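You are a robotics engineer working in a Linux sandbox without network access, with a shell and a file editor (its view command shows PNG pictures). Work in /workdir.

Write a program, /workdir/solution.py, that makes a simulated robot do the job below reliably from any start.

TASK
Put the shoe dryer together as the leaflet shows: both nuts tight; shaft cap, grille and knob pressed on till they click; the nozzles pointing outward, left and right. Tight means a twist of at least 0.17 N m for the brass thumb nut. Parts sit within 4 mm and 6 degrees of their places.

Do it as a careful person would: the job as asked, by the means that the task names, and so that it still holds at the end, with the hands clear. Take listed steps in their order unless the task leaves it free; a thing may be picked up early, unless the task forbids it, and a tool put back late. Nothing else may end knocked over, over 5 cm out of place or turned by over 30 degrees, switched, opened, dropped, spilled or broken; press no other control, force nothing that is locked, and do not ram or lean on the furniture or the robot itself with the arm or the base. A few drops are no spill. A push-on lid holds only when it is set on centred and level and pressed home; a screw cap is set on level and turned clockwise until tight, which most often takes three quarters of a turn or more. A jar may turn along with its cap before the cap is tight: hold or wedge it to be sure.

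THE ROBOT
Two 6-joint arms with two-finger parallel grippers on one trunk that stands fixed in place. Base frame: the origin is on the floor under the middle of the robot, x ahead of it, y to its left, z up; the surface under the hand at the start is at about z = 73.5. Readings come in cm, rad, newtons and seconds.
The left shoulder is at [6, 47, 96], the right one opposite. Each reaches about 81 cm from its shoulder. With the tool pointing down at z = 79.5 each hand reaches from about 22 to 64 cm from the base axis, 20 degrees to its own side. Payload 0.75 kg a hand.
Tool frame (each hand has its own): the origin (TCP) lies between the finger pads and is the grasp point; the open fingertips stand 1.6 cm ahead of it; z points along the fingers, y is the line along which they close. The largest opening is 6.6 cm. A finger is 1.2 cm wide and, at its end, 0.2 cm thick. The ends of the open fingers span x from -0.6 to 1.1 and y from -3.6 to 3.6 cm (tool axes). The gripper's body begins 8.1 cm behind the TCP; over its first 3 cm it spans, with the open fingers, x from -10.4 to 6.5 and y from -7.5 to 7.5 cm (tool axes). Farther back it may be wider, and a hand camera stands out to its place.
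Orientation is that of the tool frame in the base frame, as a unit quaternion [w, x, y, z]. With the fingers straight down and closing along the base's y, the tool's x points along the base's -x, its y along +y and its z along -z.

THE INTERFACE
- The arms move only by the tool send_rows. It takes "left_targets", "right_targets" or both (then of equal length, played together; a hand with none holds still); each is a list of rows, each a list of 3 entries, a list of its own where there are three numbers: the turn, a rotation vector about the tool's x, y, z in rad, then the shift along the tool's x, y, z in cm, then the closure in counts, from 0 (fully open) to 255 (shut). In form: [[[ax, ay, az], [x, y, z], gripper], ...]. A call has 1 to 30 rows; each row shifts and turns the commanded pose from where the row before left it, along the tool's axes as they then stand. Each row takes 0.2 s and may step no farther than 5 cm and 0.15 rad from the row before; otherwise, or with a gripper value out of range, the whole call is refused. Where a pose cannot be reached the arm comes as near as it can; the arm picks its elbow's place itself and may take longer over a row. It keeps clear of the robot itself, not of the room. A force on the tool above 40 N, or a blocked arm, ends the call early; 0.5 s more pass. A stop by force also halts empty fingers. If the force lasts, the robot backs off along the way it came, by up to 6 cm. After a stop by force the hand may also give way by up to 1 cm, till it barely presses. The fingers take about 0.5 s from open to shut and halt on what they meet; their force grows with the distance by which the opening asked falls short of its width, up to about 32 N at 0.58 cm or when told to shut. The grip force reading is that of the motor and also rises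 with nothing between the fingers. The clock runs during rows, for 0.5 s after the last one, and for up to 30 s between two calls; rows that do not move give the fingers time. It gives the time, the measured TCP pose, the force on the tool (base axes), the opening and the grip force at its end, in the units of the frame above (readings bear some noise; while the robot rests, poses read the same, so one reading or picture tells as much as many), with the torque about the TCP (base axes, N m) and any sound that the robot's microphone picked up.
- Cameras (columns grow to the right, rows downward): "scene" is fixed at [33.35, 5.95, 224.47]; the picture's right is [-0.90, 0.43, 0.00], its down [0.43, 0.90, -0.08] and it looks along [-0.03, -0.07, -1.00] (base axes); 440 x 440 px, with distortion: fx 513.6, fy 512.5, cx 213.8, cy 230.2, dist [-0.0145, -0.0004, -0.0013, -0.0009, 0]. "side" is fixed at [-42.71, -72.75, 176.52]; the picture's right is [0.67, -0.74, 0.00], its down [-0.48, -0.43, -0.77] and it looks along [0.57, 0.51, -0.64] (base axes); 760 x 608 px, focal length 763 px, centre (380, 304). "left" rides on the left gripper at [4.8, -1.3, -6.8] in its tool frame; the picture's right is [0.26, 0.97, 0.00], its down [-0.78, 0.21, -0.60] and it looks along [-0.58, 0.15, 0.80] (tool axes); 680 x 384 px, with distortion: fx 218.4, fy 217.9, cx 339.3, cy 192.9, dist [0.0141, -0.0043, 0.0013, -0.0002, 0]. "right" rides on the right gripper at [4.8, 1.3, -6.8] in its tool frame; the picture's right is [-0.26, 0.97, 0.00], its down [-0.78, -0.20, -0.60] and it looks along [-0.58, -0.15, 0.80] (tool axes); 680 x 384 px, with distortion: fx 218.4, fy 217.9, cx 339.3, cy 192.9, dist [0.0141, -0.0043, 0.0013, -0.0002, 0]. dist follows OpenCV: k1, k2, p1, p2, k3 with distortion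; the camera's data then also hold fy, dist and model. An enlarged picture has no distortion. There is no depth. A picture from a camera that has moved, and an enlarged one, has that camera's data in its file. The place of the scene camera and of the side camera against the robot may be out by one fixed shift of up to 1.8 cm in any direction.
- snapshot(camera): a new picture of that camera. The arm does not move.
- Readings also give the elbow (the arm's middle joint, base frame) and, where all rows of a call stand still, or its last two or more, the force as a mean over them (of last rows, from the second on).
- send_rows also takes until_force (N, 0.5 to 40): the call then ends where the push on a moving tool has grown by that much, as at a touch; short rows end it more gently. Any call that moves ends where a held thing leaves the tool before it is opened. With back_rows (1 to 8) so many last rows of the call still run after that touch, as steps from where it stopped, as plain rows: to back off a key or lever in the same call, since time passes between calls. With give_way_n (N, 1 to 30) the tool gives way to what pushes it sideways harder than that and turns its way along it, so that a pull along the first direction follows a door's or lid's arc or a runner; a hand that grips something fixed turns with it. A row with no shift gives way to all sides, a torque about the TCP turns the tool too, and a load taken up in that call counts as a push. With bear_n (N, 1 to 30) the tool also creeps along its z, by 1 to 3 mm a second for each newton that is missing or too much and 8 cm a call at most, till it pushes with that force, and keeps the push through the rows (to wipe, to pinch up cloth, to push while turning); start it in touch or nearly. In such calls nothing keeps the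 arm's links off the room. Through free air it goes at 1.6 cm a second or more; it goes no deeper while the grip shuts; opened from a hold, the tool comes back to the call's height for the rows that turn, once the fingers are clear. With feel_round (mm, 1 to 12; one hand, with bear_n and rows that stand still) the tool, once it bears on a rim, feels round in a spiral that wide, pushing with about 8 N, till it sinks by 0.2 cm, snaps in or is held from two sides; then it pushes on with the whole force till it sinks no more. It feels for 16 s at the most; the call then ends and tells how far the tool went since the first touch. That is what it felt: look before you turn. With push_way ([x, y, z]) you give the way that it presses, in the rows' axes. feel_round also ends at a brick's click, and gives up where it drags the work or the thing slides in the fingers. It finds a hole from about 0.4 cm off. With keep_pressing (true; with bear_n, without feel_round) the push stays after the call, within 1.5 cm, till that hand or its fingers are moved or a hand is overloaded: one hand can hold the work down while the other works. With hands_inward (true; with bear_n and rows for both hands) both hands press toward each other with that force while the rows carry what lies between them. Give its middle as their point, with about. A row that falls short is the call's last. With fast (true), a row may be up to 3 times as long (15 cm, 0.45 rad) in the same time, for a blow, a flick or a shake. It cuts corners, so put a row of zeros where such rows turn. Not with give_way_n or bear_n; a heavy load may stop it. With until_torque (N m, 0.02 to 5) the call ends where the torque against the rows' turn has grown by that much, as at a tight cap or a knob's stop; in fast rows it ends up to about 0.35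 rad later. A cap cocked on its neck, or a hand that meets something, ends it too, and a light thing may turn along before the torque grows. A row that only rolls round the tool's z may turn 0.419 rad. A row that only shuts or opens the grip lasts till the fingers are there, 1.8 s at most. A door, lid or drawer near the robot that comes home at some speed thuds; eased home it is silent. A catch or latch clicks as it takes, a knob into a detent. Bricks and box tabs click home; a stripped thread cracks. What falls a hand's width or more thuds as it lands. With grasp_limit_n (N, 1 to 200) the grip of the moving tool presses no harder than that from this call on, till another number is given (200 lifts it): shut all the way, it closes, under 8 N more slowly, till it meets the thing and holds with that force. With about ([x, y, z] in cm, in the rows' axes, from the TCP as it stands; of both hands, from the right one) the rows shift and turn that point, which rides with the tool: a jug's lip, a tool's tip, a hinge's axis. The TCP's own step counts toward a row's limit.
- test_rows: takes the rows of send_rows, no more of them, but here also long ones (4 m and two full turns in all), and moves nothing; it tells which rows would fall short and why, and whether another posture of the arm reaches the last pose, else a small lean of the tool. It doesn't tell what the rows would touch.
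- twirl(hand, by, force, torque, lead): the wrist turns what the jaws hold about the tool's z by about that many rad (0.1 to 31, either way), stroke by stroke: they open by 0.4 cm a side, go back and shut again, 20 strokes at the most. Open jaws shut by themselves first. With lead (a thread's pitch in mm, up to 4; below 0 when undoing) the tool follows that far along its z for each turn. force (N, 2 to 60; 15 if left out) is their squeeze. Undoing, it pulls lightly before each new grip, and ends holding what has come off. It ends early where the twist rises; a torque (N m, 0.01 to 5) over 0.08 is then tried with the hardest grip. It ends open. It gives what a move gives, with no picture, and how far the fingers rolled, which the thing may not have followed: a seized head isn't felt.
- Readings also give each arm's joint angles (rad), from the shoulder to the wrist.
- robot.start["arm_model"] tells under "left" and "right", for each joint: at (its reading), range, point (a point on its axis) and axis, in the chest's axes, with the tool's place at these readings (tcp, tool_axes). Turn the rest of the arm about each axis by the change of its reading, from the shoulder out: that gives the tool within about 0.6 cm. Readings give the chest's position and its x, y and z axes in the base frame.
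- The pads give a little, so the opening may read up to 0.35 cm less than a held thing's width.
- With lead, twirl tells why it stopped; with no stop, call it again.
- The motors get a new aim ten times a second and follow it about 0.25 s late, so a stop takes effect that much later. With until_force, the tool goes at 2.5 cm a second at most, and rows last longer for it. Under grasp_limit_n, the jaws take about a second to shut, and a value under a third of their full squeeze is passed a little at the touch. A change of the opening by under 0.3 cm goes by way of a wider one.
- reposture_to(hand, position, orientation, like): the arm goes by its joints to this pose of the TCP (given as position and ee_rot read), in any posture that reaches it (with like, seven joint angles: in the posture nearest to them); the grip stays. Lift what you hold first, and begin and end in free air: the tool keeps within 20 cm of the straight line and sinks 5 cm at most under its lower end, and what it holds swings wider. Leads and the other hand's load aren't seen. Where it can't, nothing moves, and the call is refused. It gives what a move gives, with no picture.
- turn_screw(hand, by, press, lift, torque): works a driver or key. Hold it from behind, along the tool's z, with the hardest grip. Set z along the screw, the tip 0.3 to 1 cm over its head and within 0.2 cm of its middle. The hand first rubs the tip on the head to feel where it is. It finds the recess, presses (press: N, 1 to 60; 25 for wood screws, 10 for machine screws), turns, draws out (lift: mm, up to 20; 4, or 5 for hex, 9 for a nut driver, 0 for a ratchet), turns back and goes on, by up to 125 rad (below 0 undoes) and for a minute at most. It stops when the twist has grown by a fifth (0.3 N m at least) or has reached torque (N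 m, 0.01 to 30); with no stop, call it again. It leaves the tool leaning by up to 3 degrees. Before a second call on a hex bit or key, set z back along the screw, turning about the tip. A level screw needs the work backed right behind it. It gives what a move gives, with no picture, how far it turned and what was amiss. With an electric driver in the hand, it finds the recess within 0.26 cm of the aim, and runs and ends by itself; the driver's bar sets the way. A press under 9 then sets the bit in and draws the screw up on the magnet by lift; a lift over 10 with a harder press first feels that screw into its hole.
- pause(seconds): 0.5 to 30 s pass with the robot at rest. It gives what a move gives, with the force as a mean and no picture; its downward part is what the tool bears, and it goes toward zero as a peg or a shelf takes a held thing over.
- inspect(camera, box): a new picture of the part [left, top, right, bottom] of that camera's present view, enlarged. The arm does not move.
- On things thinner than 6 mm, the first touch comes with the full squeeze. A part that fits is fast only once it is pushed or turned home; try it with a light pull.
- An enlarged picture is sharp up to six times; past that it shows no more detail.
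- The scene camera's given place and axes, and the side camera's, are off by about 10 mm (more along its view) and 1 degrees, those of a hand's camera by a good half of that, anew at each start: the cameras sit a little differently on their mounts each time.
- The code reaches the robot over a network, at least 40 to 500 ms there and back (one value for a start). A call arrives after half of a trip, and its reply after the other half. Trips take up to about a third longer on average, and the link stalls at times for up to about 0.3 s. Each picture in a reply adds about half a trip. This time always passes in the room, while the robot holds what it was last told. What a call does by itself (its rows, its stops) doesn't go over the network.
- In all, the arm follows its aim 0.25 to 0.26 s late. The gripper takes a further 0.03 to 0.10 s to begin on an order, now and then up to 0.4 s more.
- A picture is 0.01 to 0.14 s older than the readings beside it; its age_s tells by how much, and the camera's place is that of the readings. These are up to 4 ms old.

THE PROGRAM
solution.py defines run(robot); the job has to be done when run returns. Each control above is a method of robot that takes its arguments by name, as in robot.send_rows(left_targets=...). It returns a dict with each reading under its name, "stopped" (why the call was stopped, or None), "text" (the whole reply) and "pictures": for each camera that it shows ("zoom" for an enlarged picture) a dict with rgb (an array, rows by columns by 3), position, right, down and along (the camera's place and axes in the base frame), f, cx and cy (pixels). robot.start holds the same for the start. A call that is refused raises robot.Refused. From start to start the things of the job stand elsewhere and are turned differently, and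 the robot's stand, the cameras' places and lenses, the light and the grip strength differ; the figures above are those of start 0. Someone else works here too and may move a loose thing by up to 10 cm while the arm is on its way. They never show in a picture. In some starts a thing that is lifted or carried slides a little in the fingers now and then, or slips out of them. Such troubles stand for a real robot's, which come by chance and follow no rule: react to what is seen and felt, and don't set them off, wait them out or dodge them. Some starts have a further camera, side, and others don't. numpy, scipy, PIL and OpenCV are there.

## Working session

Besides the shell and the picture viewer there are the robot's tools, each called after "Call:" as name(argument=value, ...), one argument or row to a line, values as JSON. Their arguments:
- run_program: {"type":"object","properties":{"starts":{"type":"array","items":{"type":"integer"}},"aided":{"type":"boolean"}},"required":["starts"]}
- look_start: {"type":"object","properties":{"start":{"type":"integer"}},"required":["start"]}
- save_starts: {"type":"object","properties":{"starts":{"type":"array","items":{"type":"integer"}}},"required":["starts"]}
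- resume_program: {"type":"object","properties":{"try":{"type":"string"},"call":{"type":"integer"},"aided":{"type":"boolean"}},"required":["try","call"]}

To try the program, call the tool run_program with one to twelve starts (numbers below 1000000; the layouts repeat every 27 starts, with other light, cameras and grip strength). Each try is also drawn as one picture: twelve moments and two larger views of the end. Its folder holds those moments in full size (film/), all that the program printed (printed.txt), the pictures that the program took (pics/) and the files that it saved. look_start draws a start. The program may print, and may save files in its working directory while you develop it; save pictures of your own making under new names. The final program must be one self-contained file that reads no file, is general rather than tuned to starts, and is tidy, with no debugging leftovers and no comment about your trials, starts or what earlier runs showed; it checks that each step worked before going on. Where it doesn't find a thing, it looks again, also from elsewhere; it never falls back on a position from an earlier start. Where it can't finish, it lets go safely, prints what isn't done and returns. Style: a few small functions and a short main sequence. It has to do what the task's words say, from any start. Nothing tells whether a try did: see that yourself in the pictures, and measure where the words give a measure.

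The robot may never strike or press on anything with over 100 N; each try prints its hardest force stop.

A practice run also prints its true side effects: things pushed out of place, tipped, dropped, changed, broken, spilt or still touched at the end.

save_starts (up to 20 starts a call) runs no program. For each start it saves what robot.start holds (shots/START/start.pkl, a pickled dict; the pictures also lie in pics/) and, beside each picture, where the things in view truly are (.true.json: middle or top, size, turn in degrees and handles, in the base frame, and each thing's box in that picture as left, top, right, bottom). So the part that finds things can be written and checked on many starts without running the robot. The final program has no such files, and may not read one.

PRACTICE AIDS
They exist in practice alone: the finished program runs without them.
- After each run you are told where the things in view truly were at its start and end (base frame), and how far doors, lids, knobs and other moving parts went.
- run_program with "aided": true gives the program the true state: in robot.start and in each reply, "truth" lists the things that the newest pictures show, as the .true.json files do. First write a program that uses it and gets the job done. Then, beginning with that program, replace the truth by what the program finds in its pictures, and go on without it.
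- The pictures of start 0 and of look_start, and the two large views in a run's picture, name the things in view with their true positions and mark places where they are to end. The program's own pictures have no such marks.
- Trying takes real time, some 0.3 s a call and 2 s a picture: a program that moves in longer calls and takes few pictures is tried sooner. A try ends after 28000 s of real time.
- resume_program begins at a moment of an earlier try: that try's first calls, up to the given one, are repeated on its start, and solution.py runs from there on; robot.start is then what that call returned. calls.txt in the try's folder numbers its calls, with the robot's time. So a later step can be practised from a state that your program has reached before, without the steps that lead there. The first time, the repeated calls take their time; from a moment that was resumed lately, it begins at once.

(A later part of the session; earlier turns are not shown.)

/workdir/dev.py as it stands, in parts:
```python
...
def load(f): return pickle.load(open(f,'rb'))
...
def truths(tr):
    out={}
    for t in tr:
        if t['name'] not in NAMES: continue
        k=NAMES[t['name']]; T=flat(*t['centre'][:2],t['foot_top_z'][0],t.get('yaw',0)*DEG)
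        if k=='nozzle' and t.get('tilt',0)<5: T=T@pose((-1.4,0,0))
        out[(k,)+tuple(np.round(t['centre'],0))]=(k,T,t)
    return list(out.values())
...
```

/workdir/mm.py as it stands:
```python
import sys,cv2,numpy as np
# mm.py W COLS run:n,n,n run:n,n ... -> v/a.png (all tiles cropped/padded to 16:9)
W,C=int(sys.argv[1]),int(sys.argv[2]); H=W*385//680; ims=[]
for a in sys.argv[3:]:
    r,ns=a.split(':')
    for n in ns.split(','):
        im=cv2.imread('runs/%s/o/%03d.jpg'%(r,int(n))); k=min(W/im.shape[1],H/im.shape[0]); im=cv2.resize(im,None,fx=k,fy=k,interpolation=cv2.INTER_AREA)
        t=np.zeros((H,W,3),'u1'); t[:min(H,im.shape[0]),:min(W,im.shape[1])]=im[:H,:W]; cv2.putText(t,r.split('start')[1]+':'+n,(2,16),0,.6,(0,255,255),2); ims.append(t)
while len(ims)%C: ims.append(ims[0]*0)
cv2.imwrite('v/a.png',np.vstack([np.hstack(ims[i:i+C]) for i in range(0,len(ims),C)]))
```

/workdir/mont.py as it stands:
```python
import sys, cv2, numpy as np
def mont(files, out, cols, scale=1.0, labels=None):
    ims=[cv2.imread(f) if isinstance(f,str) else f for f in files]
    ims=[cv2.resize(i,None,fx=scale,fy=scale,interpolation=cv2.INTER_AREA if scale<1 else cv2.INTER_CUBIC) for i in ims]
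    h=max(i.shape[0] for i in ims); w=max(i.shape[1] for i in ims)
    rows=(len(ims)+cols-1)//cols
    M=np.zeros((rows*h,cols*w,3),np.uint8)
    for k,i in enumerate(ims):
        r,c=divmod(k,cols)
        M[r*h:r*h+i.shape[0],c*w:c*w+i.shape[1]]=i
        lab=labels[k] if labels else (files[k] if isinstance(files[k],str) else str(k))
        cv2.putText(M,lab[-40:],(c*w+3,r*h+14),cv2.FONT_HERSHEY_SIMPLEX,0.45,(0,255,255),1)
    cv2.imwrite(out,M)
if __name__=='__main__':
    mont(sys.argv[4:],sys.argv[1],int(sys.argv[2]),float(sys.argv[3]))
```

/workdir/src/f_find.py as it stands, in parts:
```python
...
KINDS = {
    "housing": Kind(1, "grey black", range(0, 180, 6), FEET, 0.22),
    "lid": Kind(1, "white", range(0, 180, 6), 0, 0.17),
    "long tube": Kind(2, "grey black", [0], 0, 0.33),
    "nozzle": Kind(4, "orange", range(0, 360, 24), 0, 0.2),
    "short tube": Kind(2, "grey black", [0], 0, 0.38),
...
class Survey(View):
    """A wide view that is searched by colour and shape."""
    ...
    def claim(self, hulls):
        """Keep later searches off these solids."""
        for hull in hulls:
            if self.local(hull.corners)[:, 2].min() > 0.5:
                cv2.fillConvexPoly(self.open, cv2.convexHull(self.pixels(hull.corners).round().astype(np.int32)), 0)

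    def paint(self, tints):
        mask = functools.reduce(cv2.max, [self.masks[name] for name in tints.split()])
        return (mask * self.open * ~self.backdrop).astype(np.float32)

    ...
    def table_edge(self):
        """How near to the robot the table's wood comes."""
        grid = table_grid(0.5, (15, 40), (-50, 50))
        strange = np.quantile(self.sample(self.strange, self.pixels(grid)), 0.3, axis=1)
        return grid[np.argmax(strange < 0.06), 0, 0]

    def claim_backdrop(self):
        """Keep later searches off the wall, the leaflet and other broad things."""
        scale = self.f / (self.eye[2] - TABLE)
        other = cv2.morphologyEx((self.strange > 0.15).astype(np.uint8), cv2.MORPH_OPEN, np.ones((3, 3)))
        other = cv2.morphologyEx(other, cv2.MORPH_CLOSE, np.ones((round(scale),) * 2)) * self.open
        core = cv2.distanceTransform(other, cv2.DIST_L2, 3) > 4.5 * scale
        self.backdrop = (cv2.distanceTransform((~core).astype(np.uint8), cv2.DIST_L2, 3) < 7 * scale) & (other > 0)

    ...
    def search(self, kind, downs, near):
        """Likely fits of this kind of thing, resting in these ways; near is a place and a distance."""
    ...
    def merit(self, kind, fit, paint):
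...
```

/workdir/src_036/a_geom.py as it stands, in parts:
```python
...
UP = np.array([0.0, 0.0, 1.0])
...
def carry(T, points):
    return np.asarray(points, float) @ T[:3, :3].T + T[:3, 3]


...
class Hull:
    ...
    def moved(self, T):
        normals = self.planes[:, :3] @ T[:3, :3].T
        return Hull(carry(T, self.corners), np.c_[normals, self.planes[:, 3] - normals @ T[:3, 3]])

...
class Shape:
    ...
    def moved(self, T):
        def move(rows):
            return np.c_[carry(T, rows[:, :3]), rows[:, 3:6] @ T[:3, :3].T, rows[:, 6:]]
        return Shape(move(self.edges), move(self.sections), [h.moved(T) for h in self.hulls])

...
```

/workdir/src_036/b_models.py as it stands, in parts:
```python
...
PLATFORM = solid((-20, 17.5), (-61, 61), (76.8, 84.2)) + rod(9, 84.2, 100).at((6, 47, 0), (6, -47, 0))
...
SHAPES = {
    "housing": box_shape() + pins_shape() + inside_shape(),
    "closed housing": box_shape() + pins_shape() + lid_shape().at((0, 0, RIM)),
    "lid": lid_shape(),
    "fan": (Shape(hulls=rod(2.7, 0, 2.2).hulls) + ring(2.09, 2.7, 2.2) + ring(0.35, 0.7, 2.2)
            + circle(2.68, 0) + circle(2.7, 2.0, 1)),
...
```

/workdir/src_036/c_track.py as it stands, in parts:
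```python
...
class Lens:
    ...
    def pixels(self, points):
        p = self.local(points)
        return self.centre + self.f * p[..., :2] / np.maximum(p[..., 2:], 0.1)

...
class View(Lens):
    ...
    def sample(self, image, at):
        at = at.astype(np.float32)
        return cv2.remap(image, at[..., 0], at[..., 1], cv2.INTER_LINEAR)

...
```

```bash
cd /workdir; head -60 runs/037_start265/log.txt | cut -c1-220; cat src/f_find.py; cat t71.py
```

```text
left fingers 0.87 [-0.62 -0.36  0.53]
left fingers 0.88 [-0.01  0.   -0.01]
right fingers 0.89 [ 0.   -0.11 -0.06]
right fingers 0.91 [ 0.03  0.02 -0.04]
  found housing 0.58 [47.98 -7.19 73.71] 1.0
  travel right [ 44.74 -12.79 101.86] risk 0.9 25
  housing 0.51 928 [-2.1   0.12  0.16] [3.11 0.7  0.05]
     [o000] c19
  travel right [ 43.46 -13.25  97.02] risk 0.6 17
  housing 0.5 838 [-0.14  0.09  0.05] [ 0.13 -0.28  0.13]
     [o001] c21
  travel right [ 24. -66. 106.] risk 0.9 25
  travel left [35.12 -2.51 99.35] risk 1.1 33
  housing 0.6 898 [-0.46  0.66 -0.43] [ 0.27  1.5  -1.05]
     [o002] c25
  travel left [37.3  -3.55 95.02] risk 0.6 17
  housing 0.6 898 [-0.03 -0.02  0.22] [-0.11  0.32  0.09]
     [o003] c27
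  travel left [ 24.  66. 106.] risk 1.1 32
  housing 0.7 970 [ 0. -0.  0.] [ 0.   -0.01  0.  ]
     [o004] c38
  found lid 0.6 [50.92 17.86 73.49] 1.0
  found long tube 0.62 [ 51.4  -62.44  73.5 ] 1.0
  found long tube 0.42 [ 24.29 -28.65  73.5 ] 1.0
  found nozzle 0.71 [ 35.25 -31.38  73.42] 1.0
  found nozzle 0.68 [ 48.63 -37.99  73.46] 1.0
  found nozzle 0.66 [ 33.83 -45.75  73.44] 1.0
  found nozzle 0.66 [ 29.94 -54.02  73.46] 1.0
  found short tube 0.57 [ 33.52 -23.26  73.5 ] 1.0
  found short tube 0.56 [ 52.58 -44.66  73.5 ] 1.0
  found filter 0.6 [34.28 24.9  74.1 ] 1.0
  found filter 0.56 [34.36 29.27 74.1 ] 1.0
  found pot 0.4 [35.68  7.14 73.5 ] 1.0
  found pot 0.37 [31.58 14.88 73.5 ] 1.0
  found fan 0.85 [26.32 -0.15 73.5 ] 1.0
  found nut 0.82 [22.51 14.85 73.5 ] 1.0
  found nut 0.77 [ 25.5  -46.71  73.5 ] 1.0
  found knob 0.69 [ 62.05 -33.37  73.5 ] 1.0
  found cap 0.81 [25.32  8.32 73.5 ] 1.0
  found rack 0.51 [ 42.88 -43.67  73.5 ] 1.0
  AUDIT long tube [ 54.5 -28.3  80.6] 0 30.2
     [o005] c38
  travel left [28.4  0.  91.5] risk 1.1 33
     [o006] c41
  travel left [30.4 24.  91.5] risk 0.5 13
     [o007] c43
  travel left [30.4 46.  91.5] risk 0.4 12
     [o008] c45
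  travel left [52.4 36.  91.5] risk 0.5 14
     [o009] c47
  travel left [54.2  17.67 90.08] risk 0.4 11
     [o010] c49
  travel left [48.71  0.23 97.92] risk 0.2 6
     [o011] c51
  travel left [ 24.  66. 106.] risk 0.9 27
  travel right [ 52.4 -42.   91.5] risk 0.6 16
     [o012] c54
  travel right [ 30.4 -50.   91.5] risk 0.5 13
     [o013] c56
  travel right [ 30.4 -26.   91.5] risk 0.5 14


# ---------------------------------------------------------------- finding things

TINTS = {  # hue, saturation and brightness, measured against the table's wood
    "orange": ((-74, -48), (0.65, 9), (-9, 9)),
    "yellow": ((-100, -73), (0.52, 9), (-9, 9)),
    "red": ((-46, -15), (0.42, 9), (-9, 9)),
    "green": ((-195, -150), (0.1, 9), (-9, 9)),
    "blue": ((-250, -210), (0.15, 9), (-9, 9)),
    "white": ((-270, 90), (0, 0.24), (0.15, 9)),
    "glare": ((-270, 90), (0, 0.6), (0.45, 9)),
    "grey": ((-270, 90), (0, 0.2), (-9, 0.2)),
    "black": ((-270, 90), (0, 0.45), (-9, -0.75)),
    "beech": ((-75, -50), (0.375, 0.62), (-0.15, 9)),
}

Kind = collections.namedtuple("Kind", "count tints yaws foot least")
KINDS = {
    "housing": Kind(1, "grey black", range(0, 180, 6), FEET, 0.22),
    "lid": Kind(1, "white", range(0, 180, 6), 0, 0.17),
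    "long tube": Kind(2, "grey black", [0], 0, 0.33),
    "nozzle": Kind(4, "orange", range(0, 360, 24), 0, 0.2),
    "short tube": Kind(2, "grey black", [0], 0, 0.38),
    "filter": Kind(2, "blue white", range(0, 180, 15), 0.6, 0.4),
    "pot": Kind(2, "green white", [0], 0, 0.27),
    "fan": Kind(1, "yellow", [0], 0, 0.35),
    "grille": Kind(1, "grey black", [0], 0, 0.43),
    "nut": Kind(2, "yellow white glare", [0], 0, 0.4),
    "knob": Kind(1, "white", [0], 0, 0.3),
    "cap": Kind(1, "red", [0], 0, 0.42),
    "rack": Kind(1, "beech", range(0, 180, 6), 0, 0.17),
}
FALLEN = {  # which of its own directions points down when a thing does not stand
    "nozzle": [(0.05, 0.977, 0.207), (0.05, -0.977, 0.207), (-0.4, 0, 0.92)],
    "long tube": [(1, 0, 0)], "short tube": [(1, 0, 0)], "pot": [(1, 0, 0)], "cap": [(1, 0, 0)], "knob": [(1, 0, 0)],
    "nut": [(0.72, 0, -0.695), (1, 0, 0), (0.001, 0, 1)],
    "lid": [(0, 0.42, -0.91), (0, -0.42, -0.91), (0.28, 0, -0.96), (-0.28, 0, -0.96)],
}
SMALL = ("nut", "cap", "knob")
ANY_WAY = [(math.sin(a) * math.cos(b), math.sin(a) * math.sin(b), -math.cos(a))
           for a, count in ((0.3, 6), (1.2, 10), (1.65, 12), (2.1, 10), (2.6, 6)) for b in np.arange(count) * 2 * math.pi / count]
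BENCH = (17.5, 81), (-72, 66)


def table_grid(spacing, x=BENCH[0], y=BENCH[1], z=TABLE):
    return np.stack(np.meshgrid(np.arange(*x, spacing), np.arange(*y, spacing), [z], indexing="ij"), -1)[:, :, 0]


class Survey(View):
    """A wide view that is searched by colour and shape."""

    def __init__(self, picture, camera, blockers=()):
        super().__init__(picture, camera, blockers)
        self.open = np.ones(self.rgb.shape[:2], np.uint8)
        self.backdrop = np.zeros(self.open.shape, bool)
        self.claim(self.blockers)
        light = np.log(cv2.GaussianBlur(self.rgb.astype(np.float32), (0, 0), 0.8) + 8)
        grid = table_grid(1.5, (26, 66)).reshape(-1, 3)
        seen = self.sample(light, self.pixels(grid[self.free(grid)])[None])[0]
        warmth = seen[:, 0] - seen[:, 2]
        red, green, blue = cv2.split(light - np.median(seen[warmth >= np.quantile(warmth, 0.35)], 0).astype(np.float32))
        a, b = red - green + 0.17, blue - (red + green) / 2 - 0.3
        self.strange = np.hypot(a - 0.17, b + 0.3)
        colour = cv2.merge([(np.degrees(np.arctan2(b, a)) + 270) % 360 - 270, np.hypot(a, b), (red + green + blue) / 3])
        self.masks = {name: cv2.inRange(colour, *zip(*ranges)) // 255 for name, ranges in TINTS.items()}
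        self.edge, self.level, self.ghosts, self.strays = BENCH[0][0], 0.0, [], ()

    def claim(self, hulls):
        """Keep later searches off these solids."""
        for hull in hulls:
            if self.local(hull.corners)[:, 2].min() > 0.5:
                cv2.fillConvexPoly(self.open, cv2.convexHull(self.pixels(hull.corners).round().astype(np.int32)), 0)

    def paint(self, tints):
        mask = functools.reduce(cv2.max, [self.masks[name] for name in tints.split()])
        return (mask * self.open * ~self.backdrop).astype(np.float32)

    def belies(self, thing):
        """Whether much of a thing's place is in sight and has another colour."""
        other = self.open - self.paint(KINDS[thing.kind].tints)
        return self.sample(other, self.pixels(carry(thing.T, thing.shape.body))[None]).mean() > 0.3

    def from_above(self, image, grid):
        return self.sample(image, self.pixels(grid)) * self.inside(grid)

    def table_edge(self):
        """How near to the robot the table's wood comes."""
        grid = table_grid(0.5, (15, 40), (-50, 50))
        strange = np.quantile(self.sample(self.strange, self.pixels(grid)), 0.3, axis=1)
        return grid[np.argmax(strange < 0.06), 0, 0]

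    def claim_backdrop(self):
        """Keep later searches off the wall, the leaflet and other broad things."""
        scale = self.f / (self.eye[2] - TABLE)
        other = cv2.morphologyEx((self.strange > 0.15).astype(np.uint8), cv2.MORPH_OPEN, np.ones((3, 3)))
        other = cv2.morphologyEx(other, cv2.MORPH_CLOSE, np.ones((round(scale),) * 2)) * self.open
        core = cv2.distanceTransform(other, cv2.DIST_L2, 3) > 4.5 * scale
        self.backdrop = (cv2.distanceTransform((~core).astype(np.uint8), cv2.DIST_L2, 3) < 7 * scale) & (other > 0)

    def blobs(self, paint, radius, z, near, count):
        """Places at the height z where patches of paint of about this radius lie."""
        grid = table_grid(0.4, z=z)
        top = self.from_above(paint, grid) * (grid[..., 0] > self.edge - 1)
        size = radius / 0.4
        blob = cv2.GaussianBlur(top, (0, 0), 0.45 * size) - 0.9 * cv2.GaussianBlur(top, (0, 0), 1.1 * size)
        blob *= np.interp(abs(grid[..., 1]), (46, 54), (1, 0.6 if radius < 1.3 else 0.9))
        if near is not None:
            blob *= norm(grid[..., :2] - near[0][:2], axis=2) < near[1]
        least = max(0.03, 0.2 * blob.max())
        while count and blob.max() > least:
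            row, column = np.unravel_index(blob.argmax(), blob.shape)
            cv2.circle(blob, (int(column), int(row)), int(5 + 0.6 * size), 0, -1)
            count -= 1
            yield grid[row, column]

    def search(self, kind, downs, near):
        """Likely fits of this kind of thing, resting in these ways; near is a place and a distance."""
        shape, paint, guesses = SHAPES[kind], self.paint(KINDS[kind].tints), []
        girth = np.ptp(shape.corners, axis=0).prod() ** (1 / 3) / 2 * (1.5 if shape.radius > 10 else 1)
        spare = 2 if shape.radius > 10 else 7 if kind in ("nozzle", "filter") else 18
        reach, propped = 1.5 + (0.8 if "tube" in kind else 0.45) * shape.radius, downs is ANY_WAY
        for down in downs:
            rest = resting(kind, tipped(down), self.level or None)
            middle = carry(rest, shape.middle)
            for place in self.blobs(paint, girth, middle[2], near, 4 if propped else 3 * KINDS[kind].count + spare):
                found = []
                for yaw in KINDS[kind].yaws if down[2] == -1 or kind == "lid" else range(0, 360, 24):
                    T = flat(*place, yaw * DEG) @ pose(-middle) @ rest
                    found += [(score, self.grounded(kind, S, T)) for score, S
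                              in self.best_shifts(shape, T, reach, 2, paint)]
                guesses += distinct(found, 3)
        guesses = distinct(guesses, 60 if propped else 5 * KINDS[kind].count + spare - 2)
        slips = (0, -7.1, 7.1) if kind == "rack" else [0]
        fits = [refine(shape, [self], T, T, self.unsure(kind, T)) for _, S in guesses for x in slips for T in [S @ flat(x, 0, 0)]]
        for fit in fits:
            fit.score *= 0.8 if propped else 1
        return [self.facing(kind, fit) for fit in fits] if kind in ("housing", "lid") else fits

    def unsure(self, kind, T):
        if self.level:
            return doubt((3, 3, 1), (10, 10, 30))
        if kind == "nozzle":
            return doubt((3, 3, 0.3), (3, 3, 30) if T[2, 2] > 0.99 else (8, 8, 30))
        return doubt((3, 3, 0.02), (0.05, 0.05, 10))

    def facing(self, kind, fit):
        """Of a fit and its half turn, the one on which the timer's side is right."""
        ways = [fit.T, fit.T @ flat(0, 0, 0, math.pi)]
        T = max(ways, key=lambda T: refine(MARKS[kind], [self], T, T, doubt(0.05, 0.1), (3, 2)).score)
        return refine(SHAPES[kind], [self], T, T, self.unsure(kind, T), (3, 2))

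    def grounded(self, kind, seen, rest):
        """The attitude rest, moved level to where the pose seen lies in the picture."""
        middle = carry(rest, SHAPES[kind].middle)
        return shifted(rest, self.on_level(self.pixels(carry(seen, SHAPES[kind].middle)), middle[2]) - middle)

    def merit(self, kind, fit, paint):
        share = self.sample(paint, self.pixels(carry(fit.T, SHAPES[kind].body))[None]).mean()
        if kind == "rack":
            share = 0.5 + 0.2 * share
        elif kind in ("nut", "knob") and fit.T[2, 2] > 0.9:
            hole = refine(MARKS["nut"], [self], fit.T, fit.T, doubt(0.08, 0.1), (3, 2)).score
            share = min(share, 0.35 + 0.6 * (hole if kind == "nut" else 1 - hole))
        elif kind == "long tube":
            short = locate(SHAPES["short tube"], [self], fit.T, self.unsure(kind, fit.T), 1.5, 1).score
            end_on = np.interp(angle_between(self.eye - fit.T[:3, 3], fit.T[:3, 2]), (0.04, 0.14), (0.47, 1))
            share *= min(end_on, np.interp(short - fit.score, (0.04, 0.12), (1, 0.5)))
        return fit.score * min(1, share / 0.7) * min(1, fit.count / 45) * self.trust(kind, fit.T)

    def trust(self, kind, T):
        """Less for a find that a closer look has belied, or that lies far aside, among other jobs' things.
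        From afar the top of a bottle looks like a small part, so there must be bare wood round one."""
        shape, aside = SHAPES[kind], abs(T[1, 3])
        belied = sum(ghost.kind == kind and norm(ghost.T[:3, 3] - T[:3, 3]) < 1.5 for ghost in self.ghosts)
        trust, far = 0.75 ** belied * (1 - 0.002 * aside), self.local(T[:3, 3])[2]
        if far < 60 or kind not in SMALL + ("pot",):
            return trust
        outline = cv2.convexHull(self.pixels(carry(T, shape.corners)).astype(np.float32))[None, :, 0]
        around = outline + unit(outline - self.pixels(carry(T, shape.middle))) * 0.6 * self.f / far
        joined = np.mean((self.sample(self.strange, around) > 0.11) * self.sample(self.open, around))
        return trust * (1 - 0.8 * joined) * (aside < 50 or kind == "pot")

    def take(self, kind, count, near=None):
        """Up to count poses of this kind of thing, standing or else fallen; they are claimed.
        Much looks like a small part on its side, so that is looked for only if one has gone astray."""
        fits = self.search(kind, [-UP] + FALLEN["nozzle"] * (kind == "nozzle"), near)
        found = self.choose(kind, count, fits, 0.47 if kind == "nozzle" else KINDS[kind].least)
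        if len(found) < count and kind in FALLEN and (kind not in SMALL or kind in self.strays):
            fits += self.search(kind, ANY_WAY if kind == "nozzle" else FALLEN[kind], near)
            wary = 0.05 * min(3, sum(ghost.kind == kind for ghost in self.ghosts))
            found += self.choose(kind, count - len(found), fits, KINDS[kind].least + wary)
        return found

    def choose(self, kind, count, fits, least):
        found = []
        while fits and len(found) < count:
            paint = self.paint(KINDS[kind].tints)
            merits = [self.merit(kind, fit, paint) for fit in fits]
            if max(merits) < least:
                break
            found.append(fits[np.argmax(merits)].T)
            print("  found", kind, round(max(merits), 2), found[-1][:3, 3], round(found[-1][2, 2], 2))  #dbg
            hulls = [hull.moved(found[-1]) for hull in SHAPES[kind].hulls]
            self.claim(hulls)
            self.blockers += hulls
        return found

    def clutter(self, grid):
        """Over a grid on the table: guessed heights of what is not known, and where the wood is bare."""
        cell = grid[1, 0, 0] - grid[0, 0, 0]
        seen = cv2.erode(self.from_above(self.open, grid), np.ones((round(1.4 / cell),) * 2))
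        seen &= grid[..., 0] > self.edge + 1
        other = (self.from_above(self.strange, grid) > 0.13) * seen
        other = cv2.morphologyEx(other, cv2.MORPH_OPEN, np.ones((round(0.8 / cell),) * 2))
        depth = cell * cv2.distanceTransform(cv2.morphologyEx(other, cv2.MORPH_CLOSE, np.ones((7, 7))), cv2.DIST_L2, 3)
        broad = self.from_above(self.backdrop.astype(np.uint8), grid) * seen
        heights = np.where(broad, 4 * cv2.dilate(depth, np.ones((round(4 / cell),) * 2)), 4 * depth).clip(0, 32)
        return (TABLE - 0.1 + heights).astype(np.float32), self.inside(grid) & (grid[..., 0] > self.edge + 1)


def tipped(down):
    """The attitude in which this direction of a thing points down."""
    return pose(axes=between(np.array(down), -UP))


def resting(kind, T, foot=None):
    """T, raised or lowered till the thing stands on the table."""
    foot = -0.2 if kind == "nozzle" and T[2, 2] < 0.5 else KINDS[kind].foot if foot is None else foot
    return shifted(T, UP * (TABLE + foot - carry(T, SHAPES[kind].corners)[:, 2].min()))
from dev import *
import io,contextlib
cv2.setNumThreads(1)
for f in sorted(glob.glob('runs/*/over0.pkl'))[int(sys.argv[1])::2]:
    d=load(f); tr=truths(d['truth']); s=int(f.split('start')[1].split('/')[0])
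    if not tr: continue
    v=Survey(d['pic'],d['camera'],PLATFORM.hulls); v.edge=v.table_edge()
    v.claim([h.moved(T) for k,T,t in tr if k in('housing','lid') for h in SHAPES['closed housing' if k=='housing' else k].hulls]); v.claim_backdrop()
    H=[h.moved(T) for k,T,t in tr if k in('long tube','short tube','nozzle','filter') for h in SHAPES[k].hulls]; v.claim(H); v.blockers+=H
    out=[]
    for kind in 'pot','fan','grille','nut','knob','cap':
        with contextlib.redirect_stdout(io.StringIO()): Ts=v.take(kind,KINDS[kind].count)
        out.append(kind[:2]+':'+' '.join('%d,%d'%(T[0,3],T[1,3]) for T in sorted(Ts,key=lambda T:T[1,3])))
    print('L%02d'%(s%27),s,' '.join(out))
```

```bash
cd /workdir; rm -f v/a.png; python mm.py 500 3 037_start265:5,6,7,8,9,10,11,12,13,14; ls v/a.png
```

```text
v/a.png
```

View /workdir/runs/037_start265/o/005.jpg

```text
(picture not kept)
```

```bash
cd /workdir; cat dev.py; cat > t72.py <<'E'
from dev import *
d=load('runs/037_start265/over0.pkl'); tr=truths(d['truth'])
v=Survey(d['pic'],d['camera'],PLATFORM.hulls); v.edge=v.table_edge()
v.claim([h.moved(T) for k,T,t in tr if k in('housing','lid') for h in SHAPES['closed housing' if k=='housing' else k].hulls]); v.claim_backdrop()
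for kind in 'long tube','short tube','grille':
    fits=v.search(kind,[-UP],None); paint=v.paint(KINDS[kind].tints)
    for f in sorted(fits,key=lambda f:-f.score)[:8]:
        share=v.sample(paint, v.pixels(carry(f.T, SHAPES[kind].body))[None]).mean()
        print(kind,f.T[:3,3],round(f.score,2),f.count,'share',round(share,2),'merit',round(v.merit(kind,f,paint),2))
im=v.rgb.copy(); im[v.paint('grey black')>0]=(255,0,255); im[v.backdrop]//=2
cv2.imwrite('v/a.png',im[500:1200,500:1300,::-1])
E
rm -f v/a.png; python t72.py
```

```text
import sys,pickle,glob,time,os
sys.path.insert(0,'/workdir')
from mont import mont
PAR={}
def P(n,v): return PAR.setdefault(n,v)
for f in sorted(glob.glob('/workdir/src/[a-y]_*.py')): exec(compile(open(f).read(),f,'exec'))
np.set_printoptions(precision=2,suppress=True,linewidth=200)
def quat(q): return Rotation.from_quat([q[1],q[2],q[3],q[0]]).as_matrix()
def campose(p):
    u,_,v=np.linalg.svd(np.c_[p['right'],p['down'],p['along']]); return pose(p['position'],u@v)
def load(f): return pickle.load(open(f,'rb'))
def overlay(view,shape,T,col=(0,255,0),im=None,gamma=0.7):
    if im is None: im=(255*(view.rgb[:,:,::-1]/255.)**gamma).astype('u1').copy()
    rows=view.visible(shape,T,3000)
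    if len(rows):
        _,at,n=view.project(rows,T); d,s=view.nearest_edges(at,n,rows[:,6],3)
        for a,dd,ss in zip(at,d,s): cv2.circle(im,tuple(np.round(a*4).astype(int)),3,col if abs(dd)<1.5 and ss>.25 else (0,0,255),-1,cv2.LINE_AA,2)
    return im
def merge(tiles,k=3):
    f=tiles[0]['f']; n=440*k
    cx=max(t['cx'] for t in tiles); cy=max(t['cy'] for t in tiles); rgb=np.zeros((n,n,3),'u1')
    for t in tiles:
        s=f/t['f']; M=np.array([[s,0,cx-s*t['cx']],[0,s,cy-s*t['cy']]])
        cv2.warpAffine(t['rgb'],M,(n,n),rgb,cv2.INTER_LINEAR,cv2.BORDER_TRANSPARENT)
    return dict(tiles[0],rgb=rgb,f=f,cx=cx,cy=cy)
import json
def pic(f):
    p=json.load(open(f[:-4]+'.json')); p={k:(np.array(v) if isinstance(v,list) else v) for k,v in p.items()}; p['rgb']=cv2.imread(f)[:,:,::-1]; return p
def survey(s): return load(glob.glob(f'/workdir/runs/*_start{s}/survey.pkl')[0])
NAMES={'dryer housing':'housing','dryer lid':'lid','yellow fan wheel':'fan','red shaft cap':'cap','blue filter':'filter','green charcoal pot':'pot','long air tube':'long tube','short air tube':'short tube','orange nozzle':'nozzle'}
def truths(tr):
    out={}
    for t in tr:
        if t['name'] not in NAMES: continue
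        k=NAMES[t['name']]; T=flat(*t['centre'][:2],t['foot_top_z'][0],t.get('yaw',0)*DEG)
        if k=='nozzle' and t.get('tilt',0)<5: T=T@pose((-1.4,0,0))
        out[(k,)+tuple(np.round(t['centre'],0))]=(k,T,t)
    return list(out.values())
def scene_view(s):
    d=survey(s); m=merge(d['tiles']); V=View(m,campose(m)); tr=truths(d['truth'])
    H=[T for k,T,t in tr if k=='housing'][0]
    f=locate(SHAPES['housing'],[V],H,doubt([5,5,.01],[.01,.01,3]),6)
    return d,m,View(m,H@inv(f.T)@V.camera),tr
def rectify(V,T,x,y,k=20,grid=True):
    xs,ys=np.meshgrid(np.arange(-x,x,1/k),np.arange(y,-y,-1/k))
    at=V.pixels(carry(T,np.stack([xs,ys,0*xs],-1))).astype('f4')
    im=cv2.remap(V.rgb,at[...,0],at[...,1],cv2.INTER_CUBIC)[:,:,::-1].copy()
    if grid:
        for a in range(-x,x+1):
            for b in range(-y,y+1): cv2.circle(im,(int((a+x)*k),int((y-b)*k)),2 if a%5==0 and b%5==0 else 0,(0,255,0),-1)
    return im
def bench_of(s):
    th,g,tb,am,cp=load(f'/workdir/v/things{s}.pkl'); st={'arm_model':am,'chest position':cp}
    B=Bench({a:Chain(st,a) for a in SIDES}); B.things=[Thing(*t) for t in th]; B.ground,B.table=g,tb; return B
def draw_bench(B,marks=()):
    top=B.terrain().levels[0]; im=cv2.applyColorMap((np.sqrt((top-TABLE).clip(0,30)/30)*255).astype('u1'),cv2.COLORMAP_JET); im[~B.table]//=2
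    for T in marks: cv2.polylines(im,[Terrain.cells(carry(T,[(13.5,7.5,0),(-13.5,7.5,0),(-13.5,-7.5,0),(13.5,-7.5,0)]))[:,::-1].astype('i4')],True,(255,255,255))
    return im[::-1,::-1][40:440,100:850].copy()
_TH={}
def raw(d,n):
    """the picture behind overlay n of run dir d"""
    small=lambda im: cv2.resize(cv2.cvtColor(im,cv2.COLOR_BGR2GRAY),(32,18),interpolation=cv2.INTER_AREA).astype('f4')
    if d not in _TH: _TH[d]=[(f,small((255*(cv2.imread(f)/255.)**.7).astype('u1'))) for f in sorted(glob.glob(d+'/pics/*zoom.png'))]
    o=small(cv2.imread(f'{d}/o/{n:03d}.jpg')); return min(_TH[d],key=lambda t:abs(t[1]-o).mean())[0]
def show(*a): pass
long tube [ 51.4  -62.44  73.5 ] 0.71 287 share 0.87 merit 0.62
long tube [ 24.29 -28.65  73.5 ] 0.69 289 share 0.98 merit 0.42
long tube [ 54.1  -28.63  73.5 ] 0.59 290 share 0.52 merit 0.41
long tube [ 33.15 -23.53  73.5 ] 0.5 298 share 0.89 merit 0.37
long tube [ 51.06 -43.78  73.5 ] 0.31 289 share 0.5 merit 0.1
long tube [29.25 66.86 73.5 ] 0.23 239 share 0.74 merit 0.18
long tube [ 18.62 -16.03  73.5 ] 0.22 242 share 0.86 merit 0.21
long tube [19.08 22.49 73.5 ] 0.22 251 share 0.9 merit 0.21
short tube [ 52.58 -44.66  73.5 ] 0.61 232 share 0.81 merit 0.56
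short tube [ 33.52 -23.26  73.5 ] 0.6 240 share 0.99 merit 0.57
short tube [ 24.3  -28.67  73.5 ] 0.6 237 share 0.95 merit 0.56
short tube [ 52.99 -64.3   73.5 ] 0.55 230 share 0.94 merit 0.48
short tube [ 55.85 -28.57  73.5 ] 0.53 232 share 0.82 merit 0.5
short tube [51.52 45.39 73.5 ] 0.27 230 share 0.61 merit 0.21
short tube [42.8  45.21 73.5 ] 0.26 231 share 0.19 merit 0.06
short tube [53.17 44.85 73.5 ] 0.24 229 share 0.62 merit 0.2
grille [ 24.37 -28.79  73.5 ] 0.75 464 share 0.96 merit 0.7
grille [53.69 48.95 73.5 ] 0.43 433 share 0.85 merit 0.39
grille [ 33.84 -22.71  73.5 ] 0.28 451 share 0.5 merit 0.19
grille [ 53.73 -45.27  73.5 ] 0.26 435 share 0.54 merit 0.18
grille [ 57.51 -28.09  73.5 ] 0.22 435 share 0.58 merit 0.17
grille [ 54.44 -66.28  73.5 ] 0.22 435 share 0.71 merit 0.19
grille [43.21 45.67 73.5 ] 0.15 435 share 0.14 merit 0.03
grille [ 51.17 -62.29  73.5 ] 0.14 435 share 0.45 merit 0.08
```

```bash
cd /workdir; cat q2.py; python q2.py '037_start*' 2>&1 | cut -c1-260 | head -80
```

```text
import re,glob,sys,numpy as np
for f in sorted(glob.glob('runs/%s/log.txt'%sys.argv[1])):
    L=open(f).read(); print('==',f)
    for b in re.findall(r'(?s)TIGHTEN.*?(?:TIGHT \d.*?\n|Trouble.*?\n)',L):
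        out=[]
        for s in b.split('   stroke ')[1:]:
            tw=[(float(a),float(t),float(i)) for a,t,i in re.findall(r'wrench (\S+) twist (\S+) idle (\S+)',s)]
            w=float(re.search(r'\] (\S+)',s)[1])
            out.append('E' if w<2.2 else '.' if not tw else '%d/%d'%(100*max(t-max(i,.02) for a,t,i in tw),len(tw)))
        print(b.splitlines()[0][8:22],' '.join(out),'|',b.splitlines()[-1][:50])
== runs/037_start219/log.txt
left 3.4 3.900 . . . . . . . . . . 26/5 27/2 |   TIGHT 2 39.0 [-0.07  0.02 -0.05]
left 2.7 3.900 . . . . . . . . . . 26/4 20/6 21/5 27/2 |   TIGHT 2 39.2 [-0.03 -0.06  0.05]
== runs/037_start242/log.txt
left 7.5 3.900 . 28/8 35/3 |   TIGHT 2 5.9 [-0.1  -0.14  0.69]
left 6.3 3.900 . . . . . . . . 22/9 26/4 |   TIGHT 2 39.8 [0.01 0.03 0.16]
right 2.7 3.90 . . . . . . . . . . 14/4 24/6 . 18/3 16/5 27/3 E E E . |   TIGHT 0 53.9 [-0.05  0.1   0.02]
right 3.0 3.90 21/5 23/4 |   TIGHT 2 54.9 [-0.1  -0.01  0.18]
== runs/037_start244/log.txt
right 2.9 3.90 . . . . . . . . . . 19/9 34/2 26/4 |   TIGHT 2 39.8 [ 0.04 -0.14 -0.09]
right 2.7 3.90 . . . . . . . E . . . . . . . . . . . . |   TIGHT 0 72.0 [ 0.3  -0.17 -0.29]
right 2.7 3.90 . . . . . E . . . . . . . . . . . E . . |   TIGHT 0 140.3 [ 0.11 -0.3  -0.24]
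right 3.0 3.90 . . . E . . . . . . . . E . . . . . . . |   TIGHT 0 208.6 [ 0.07 -0.25 -0.29]
right 3.2 3.0  . . . . E E . . . . . . . . . . . . E . . . . . |   TIGHT 0 271.6 [-0.03 -0.31 -0.1 ]
right 3.6 3.0  . . . . E E E . . . E . . . . . . . . E . . . . |   TIGHT 0 330.7 [ 0.06 -0.07  0.06]
right 4.1 2.1  . . . . . . . . . E . . . . . E . . . . . . . E . . . . . . |   TIGHT 0 385.6 [ 0.01 -0.14 -0.03]
right 4.5 2.09 . . . . . . . . E E E E E E E . . . . . . . E . . . . . . . |   TIGHT 0 433.7 [-0.07 -0.09 -0.3 ]
right 5.3 3.90 . . . . . . . . . . . . . . . . . . . . |   TIGHT 0 509.5 [ 0.32 -0.14 -0.29]
right 5.3 2.09 . . . . . . . . . . . . . . . . . . . . . . . . . . . . . . |   TIGHT 0 568.4 [-0.02  0.01 -0.4 ]
right 5.3 3.90 . . E E . . . . . . . . . . . . . . . . |   TIGHT 0 636.7 [ 0.17 -0.29 -0.24]
right 5.6 3.90 . . . E E E . . . . . . . . . . E E . . |   TIGHT 0 693.9 [ 0.08 -0.28 -0.35]
right 6.1 3.90 . E . . E E . . . . . . E E . . . E E E |   TIGHT 0 742.9 [ 0.17 -0.21 -0.37]
== runs/037_start248/log.txt
right 3.0 3.90 . . . . . . . . . 16/9 10/4 27/3 26/2 |   TIGHT 2 39.3 [-0.05  0.11  0.09]
right 2.7 3.90 . . . . . . . . . 26/3 31/2 |   TIGHT 2 38.2 [-0.02 -0.05  0.05]
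== runs/037_start252/log.txt
right 2.7 3.90 6/14 E E E E E 19/14 26/3 27/9 |   TIGHT 2 7.1 [ 0.26 -4.33  0.38]
right 2.7 3.90 23/9 22/8 |   TIGHT 2 1.8 [ 0.1  -0.17  0.57]
left 2.7 3.900 . . . . . . . . . 32/5 34/2 |   TIGHT 2 38.6 [ 0.03 -0.09 -0.11]
== runs/037_start253/log.txt
left 2.9 3.900 . . . . . . . . . 28/4 31/2 |   TIGHT 2 38.3 [-0.07 -0.18  0.04]
left 2.7 3.900 . . . . . . . . . . 28/6 19/4 13/4 32/6 17/3 32/2 30/7 |   TIGHT 2 40.2 [-0.08 -0.05  0.  ]
== runs/037_start257/log.txt
right 2.7 3.90 . . . . . . . . . . . 26/4 28/2 |   TIGHT 2 42.4 [ 0.09  0.12 -0.1 ]
right 2.7 3.90 . . . . . . . . . . 31/5 36/2 |   TIGHT 2 38.6 [ 0.19 -0.03  0.11]
== runs/037_start261/log.txt
left 7.0 3.900 . . . . 3/14 . . . . . 26/5 35/2 |   TIGHT 2 38.5 [-0.08 -0.02  0.24]
left 2.7 3.900 . . . . . . . . . . 26/5 28/2 |   TIGHT 2 38.4 [-0.1  -0.03  0.01]
== runs/037_start265/log.txt
== runs/037_start269/log.txt
left 4.8 3.900 . . |   TIGHT 0 7.6 [-0.01  0.09  0.5 ]
left 6.3 3.900 . . . . . . . 28/5 31/2 |   TIGHT 2 38.3 [ 0.05 -0.06  0.05]
right 2.7 3.90 . . . . . . . . . . 26/5 31/2 |   TIGHT 2 38.9 [-0.02 -0.11 -0.03]
```

```bash
cd /workdir; python q2.py '036_start*' 2>&1 | cut -c1-200 | head -60; python q2.py '035_start*' 2>&1 | cut -c1-200 | head -60
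```

```text
== runs/036_start103/log.txt
right 2.9 3.90 . . . . . . . . . . 26/4 . |   TIGHT 0 39.5 [0.15 0.03 0.03]
right 5.1 3.90 24/2 29/2 |   TIGHT 2 40.0 [ 0.09 -0.02  0.06]
right 2.7 3.90 . . . . . . . . . . 30/6 26/2 |   TIGHT 2 39.1 [0.1  0.03 0.11]
== runs/036_start182/log.txt
left 5.5 3.900 . . . . . . . . . . 34/4 36/2 |   TIGHT 2 39.1 [ 0.03 -0.04  0.09]
left 2.7 3.900 . . . . . . . . . . 28/4 34/2 |   TIGHT 2 38.8 [ 0.04  0.01 -0.01]
== runs/036_start194/log.txt
right 3.5 3.90 . . . . . . . . . 26/3 30/3 |   TIGHT 2 38.2 [0.1  0.07 0.07]
right 3.3 3.00 . . . . . . . . . . . . . 33/4 16/5 27/4 32/2 |   TIGHT 2 40.1 [0.17 0.1  0.11]
== runs/036_start217/log.txt
right 3.0 3.90 . . . . . . . . . . 26/4 32/2 |   TIGHT 2 39.4 [ 0.16  0.04 -0.03]
right 2.7 3.90 . . . . . . . . . . 28/4 26/2 |   TIGHT 2 38.7 [ 0.16  0.08 -0.02]
== runs/036_start219/log.txt
left 3.6 3.900 . E . . . . . . . |   TIGHT 0 32.6 [-0.05  0.03  0.15]
left 4.7 3.900 E . 30/3 31/2 |   TIGHT 2 39.8 [-0.08  0.01  0.11]
left 2.7 3.900 . . . . . . 17/11 . . . 31/4 E . E 35/2 35/2 |   TIGHT 2 43.0 [-0.01 -0.02  0.11]
== runs/036_start225/log.txt
right 2.7 3.90 . . . . . . . . . . 28/5 28/2 |   TIGHT 2 38.6 [ 0.13 -0.07  0.03]
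left 2.7 3.900 . . . . . . . . . . 26/2 30/2 |   TIGHT 2 38.5 [ 0.06 -0.15  0.1 ]
== runs/036_start229/log.txt
left 2.7 3.900 . . . . . . . . . . 30/2 29/5 |   TIGHT 2 39.2 [-0.11 -0.09  0.1 ]
left 2.7 3.900 . . . . . . . . . . 26/5 32/2 |   TIGHT 2 38.6 [-0.1  -0.05  0.02]
== runs/036_start230/log.txt
right 2.7 3.90 . . . . . . . . . . 26/2 30/2 |   TIGHT 2 38.8 [0.07 0.06 0.1 ]
right 2.9 3.90 . . . . . . . . . . 26/4 E 21/6 35/2 |   TIGHT 2 40.2 [0.07 0.09 0.08]
== runs/036_start232/log.txt
left 2.9 3.900 . . . . . . . . . . 27/4 27/2 |   TIGHT 2 38.9 [-0.05 -0.05 -0.11]
left 2.7 3.900 . . . . . . . . . . 30/4 34/2 |   TIGHT 2 39.1 [ 0.02 -0.19  0.09]
== runs/036_start235/log.txt
left 3.3 3.900 . . . . . . . . . . 27/3 23/5 |   TIGHT 2 39.3 [-0.07  0.    0.05]
left 2.7 3.900 . . . . . . . . . . 26/4 30/2 |   TIGHT 2 39.6 [-0.08 -0.05  0.  ]
== runs/036_start241/log.txt
right 5.6 3.90 . . . . . . . . . . 26/3 27/2 |   TIGHT 2 38.5 [-0.02  0.03  0.1 ]
right 2.7 3.90 . . . . . . . . . . . 28/3 38/2 |   TIGHT 2 42.4 [-0.01  0.03  0.16]
== runs/036_start242/log.txt
left 7.1 3.900 E 32/7 . . |   TIGHT 0 9.1 [0.02 0.04 0.71]
left 9.3 3.900 . . . . . . . E 23/7 | Trouble: the nut is not on its stud
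right 10.8 3.9 30/2 14/5 E | Trouble: the nut is not on its stud
== runs/035_start189/log.txt
== runs/035_start191/log.txt
== runs/035_start194/log.txt
== runs/035_start195/log.txt
== runs/035_start196/log.txt
== runs/035_start208/log.txt
```

```bash
cd /workdir; awk '/TIGHTEN/{n++} n==2' runs/037_start244/log.txt | grep -v "\[o" | cut -c1-200 | head -75
```

```text
TIGHTEN right 2.7 3.9000000000000012 [ 0.  0. -1.]
  travel right [35.28 -7.31 86.86] risk 1.7 49
  track nut 0.55 144 0.55 [ 0.31 -0.15 -0.69] [ 0.06  0.06 -0.01]
  track nut 0.48 145 0.48 [ 0.04  0.01 -0.06] [ 0.07  0.06 -0.  ]
   ease 1.43 left 0.13 [0.9 1.5 1.5] None
  at pick [0.05 0.01 0.12]
   stroke 0.0 twist -0.0 idle 0.06 [-1.5  0.9  0.1] 2.34 [-0.01  0.12 -0.   -0.13 -0.06  0.18] None
  track nut 0.48 144 0.48 [ 0.06 -0.06 -0.19] [-0.12 -0.01  0.09]
   nut [ 0.41 -0.2  -0.88] tool [-0.08 -0.07 -0.55 -0.1   0.48  0.04]
   stroke 3.8 twist -0.02 idle 0.03 [-2.3  0.  -0.2] 2.31 [-0.1   0.3   0.01 -0.13  0.19  0.19] None
  track nut 0.46 144 0.46 [ 0.01 -0.04  0.01] [-0.03 -0.02  0.03]
   nut [ 0.42 -0.24 -0.81] tool [ 0.12 -0.08 -0.14 -0.21 -0.43 -0.18]
   stroke 7.6 twist 0.02 idle 0.03 [-2.1  0.7  1.8] 2.31 [-0.1   0.27  0.2  -0.13  0.04  0.19] None
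  track nut 0.46 141 0.46 [-0.01 -0.04 -0.01] [ 0.03 -0.05 -0.01]
   nut [ 0.41 -0.29 -0.77] tool [ 0.07 -0.07  0.01 -0.67 -0.37 -0.29]
   stroke 11.4 twist 0.03 idle 0.01 [-3.7  0.7 -1. ] 2.3 [-0.1   0.47  0.14 -0.13  0.32  0.19] None
  track nut 0.48 145 0.48 [-0.01  0.04  0.  ] [-0.07  0.08 -0.  ]
   nut [ 0.4  -0.24 -0.71] tool [ 0.21 -0.24  0.04 -1.39 -1.14  1.22]
   stroke 15.2 twist 0.0 idle 0.0 [-3.   1.3  0. ] 2.3 [-0.1   0.3  -0.17 -0.13  0.32  0.19] None
  track nut 0.49 138 0.49 [-0.17  0.04 -0.25] [-0.    0.15 -0.06]
   nut [ 0.23 -0.2  -0.9 ] tool [ 0.27 -0.27 -0.06 -0.52  0.21 -0.07]
   stroke 19.0 twist -0.0 idle 0.02 [-1.7  0.8  0.1] 2.32 [-0.1   0.33  0.4  -0.16  0.32  0.16] None
  track nut 0.49 139 0.49 [ 0.12 -0.03  0.22] [ 0.04  0.11 -0.13]
   nut [ 0.34 -0.23 -0.62] tool [ 0.03 -0.05  0.09 -0.23  0.7  -0.66]
   stroke 22.8 twist 0.04 idle 0.03 [-3.3 -1.8  1.3] 2.31 [-0.1   0.27  0.23 -0.16  0.32  0.16] None
  track nut 0.48 144 0.48 [0.05 0.04 0.03] [ 0.05  0.07 -0.26]
   nut [ 0.4  -0.19 -0.54] tool [ 0.12 -0.13  0.19 -0.74  0.19 -0.07]
   stroke 26.5 twist -0.02 idle -0.02 [0.3 0.  1.9] 2.0 [0.03 0.02 0.3  0.14 0.32 0.16] None
  track nut 0.48 138 0.48 [-0.21  0.09 -0.26] [ 0.07  0.1  -0.2 ]
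   nut [ 0.19 -0.1  -0.8 ] tool [ 0.34  0.07  0.45 -0.23  0.7  -0.31]
   stroke 26.5 twist -0.0 idle -0.01 [0.2 0.5 0. ] 2.32 [-0.07  0.33 -0.03 -0.14  0.21  0.16] None
  track nut 0.43 137 0.43 [-0.07 -0.12  0.02] [-0.   -0.12 -0.11]
   nut [ 0.12 -0.22 -0.72] tool [ 0.05 -0.01 -0.13 -0.72  0.08  0.16]
   stroke 30.3 twist -0.02 idle 0.04 [ 1.3  2.3 -0.4] 2.31 [ 0.02  0.26  0.47 -0.16  0.35  0.16] None
  track nut 0.46 144 0.46 [ 0.25 -0.05  0.35] [-0.12 -0.02  0.39]
   nut [ 0.36 -0.27 -0.31] tool [-0.12 -0.02 -0.1  -1.14 -0.19  0.28]
   stroke 34.1 twist -0.0 idle 0.01 [-4.1 -0.3  0.6] 2.31 [-0.1   0.27  0.33 -0.16  0.05  0.16] None
  track nut 0.47 138 0.47 [-0.19 -0.04 -0.38] [ 0.12 -0.08 -0.38]
   nut [ 0.17 -0.31 -0.64] tool [ 0.47 -0.26  0.05 -2.73 -1.39  1.59]
   stroke 37.9 twist -0.02 idle 0.02 [0.7 1.8 0.1] 2.3 [ 0.06  0.35 -0.16 -0.16 -0.03  0.15] None
  track nut 0.47 143 0.47 [ 0.16 -0.04  0.32] [-0.01  0.08  0.09]
   nut [ 0.33 -0.35 -0.3 ] tool [-0.2  -0.26  0.21 -0.2   0.48 -0.89]
   stroke 41.7 twist 0.0 idle 0.06 [ 0.1  3.  -0.8] 2.33 [-0.1   0.19 -0.03 -0.16  0.3   0.15] None
  track nut 0.51 144 0.51 [0.06 0.03 0.01] [ 0.04  0.04 -0.09]
   nut [ 0.4  -0.32 -0.29] tool [ 0.09 -0.16  0.15 -0.21 -0.44 -0.18]
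   stroke 45.5 twist 0.02 idle 0.01 [-0.4  3.   1.6] 2.32 [-0.1   0.28  0.35 -0.16  0.17  0.15] None
  track nut 0.48 138 0.48 [-0.21  0.03 -0.32] [ 0.03 -0.12 -0.24]
   nut [ 0.18 -0.29 -0.61] tool [ 0.33 -0.25  0.2  -0.65 -0.48 -0.41]
   stroke 49.3 twist -0.01 idle -0.0 [ 0.6 -0.8  1.9] 2.29 [ 0.07  0.14  0.36 -0.16  0.3   0.15] None
  track nut 0.49 144 0.49 [ 0.16 -0.02  0.29] [ 0.04 -0.04 -0.2 ]
   nut [ 0.34 -0.31 -0.32] tool [-0.19 -0.11  0.28 -0.62  0.21 -0.07]
   stroke 53.1 twist 0.03 idle 0.0 [-1.8 -0.9  0.8] 2.32 [-0.1   0.07  0.45 -0.16  0.04  0.15] None
  track nut 0.5 144 0.5 [ 0.09 -0.03  0.07] [ 0.04  0.04 -0.02]
   nut [ 0.43 -0.34 -0.25] tool [ 0.19  0.09  0.43 -0.59 -1.05  0.63]
   stroke 56.9 twist 0.05 idle 0.05 [-1.9 -0.5  1.7] 2.3 [-0.08  0.23  0.15 -0.16  0.3   0.15] None
  track nut 0.46 144 0.46 [-0.02 -0.01 -0.02] [-0.02  0.01  0.13]
   nut [ 0.41 -0.35 -0.28] tool [ 0.06 -0.14 -0.36 -0.54  0.44 -0.65]
   stroke 60.7 twist 0.0 idle -0.01 [-2.7  0.4  0.5] 2.31 [-0.1   0.33 -0.02 -0.16  0.27  0.15] None
  track nut 0.49 145 0.49 [-0.   -0.04 -0.01] [0.02 0.05 0.04]
   nut [ 0.41 -0.38 -0.29] tool [ 0.12 -0.05 -0.08 -0.38 -0.92  0.63]
   stroke 64.5 twist -0.01 idle 0.04 [-3.7 -1.7  0.3] 2.33 [-0.1   0.23 -0.03 -0.16  0.11  0.15] None
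  track nut 0.47 145 0.47 [0.05 0.03 0.05] [ 0.06 -0.06 -0.32]
   nut [ 0.46 -0.35 -0.24] tool [ 0.13 -0.11  0.09 -0.49 -0.93  0.4 ]
   stroke 68.3 twist -0.03 idle 0.04 [-4.2 -1.4  0.2] 2.32 [-0.1   0.26  0.1  -0.16  0.3   0.15] None
  track nut 0.48 144 0.48 [ 0.02  0.14 -0.1 ] [-0.11  0.07  0.46]
   nut [ 0.49 -0.21 -0.34] tool [ 0.27 -0.23  0.24 -0.67 -1.41  0.76]
  housing 0.68 353 [ 0.18 -0.04 -0.06] [ 0.14  0.2  -0.11]
  track nut 0.51 145 0.51 [-0.19  0.04  0.05] [-0.27 -0.32 -0.06]
  TIGHT 0 72.0 [ 0.3  -0.17 -0.29]
Trouble: the nut is not tight yet
  travel right [ 24. -66. 106.] risk 1.1 31
  housing 0.56 916 [-0.   -0.08 -0.04] [0.03 0.   0.01]
```

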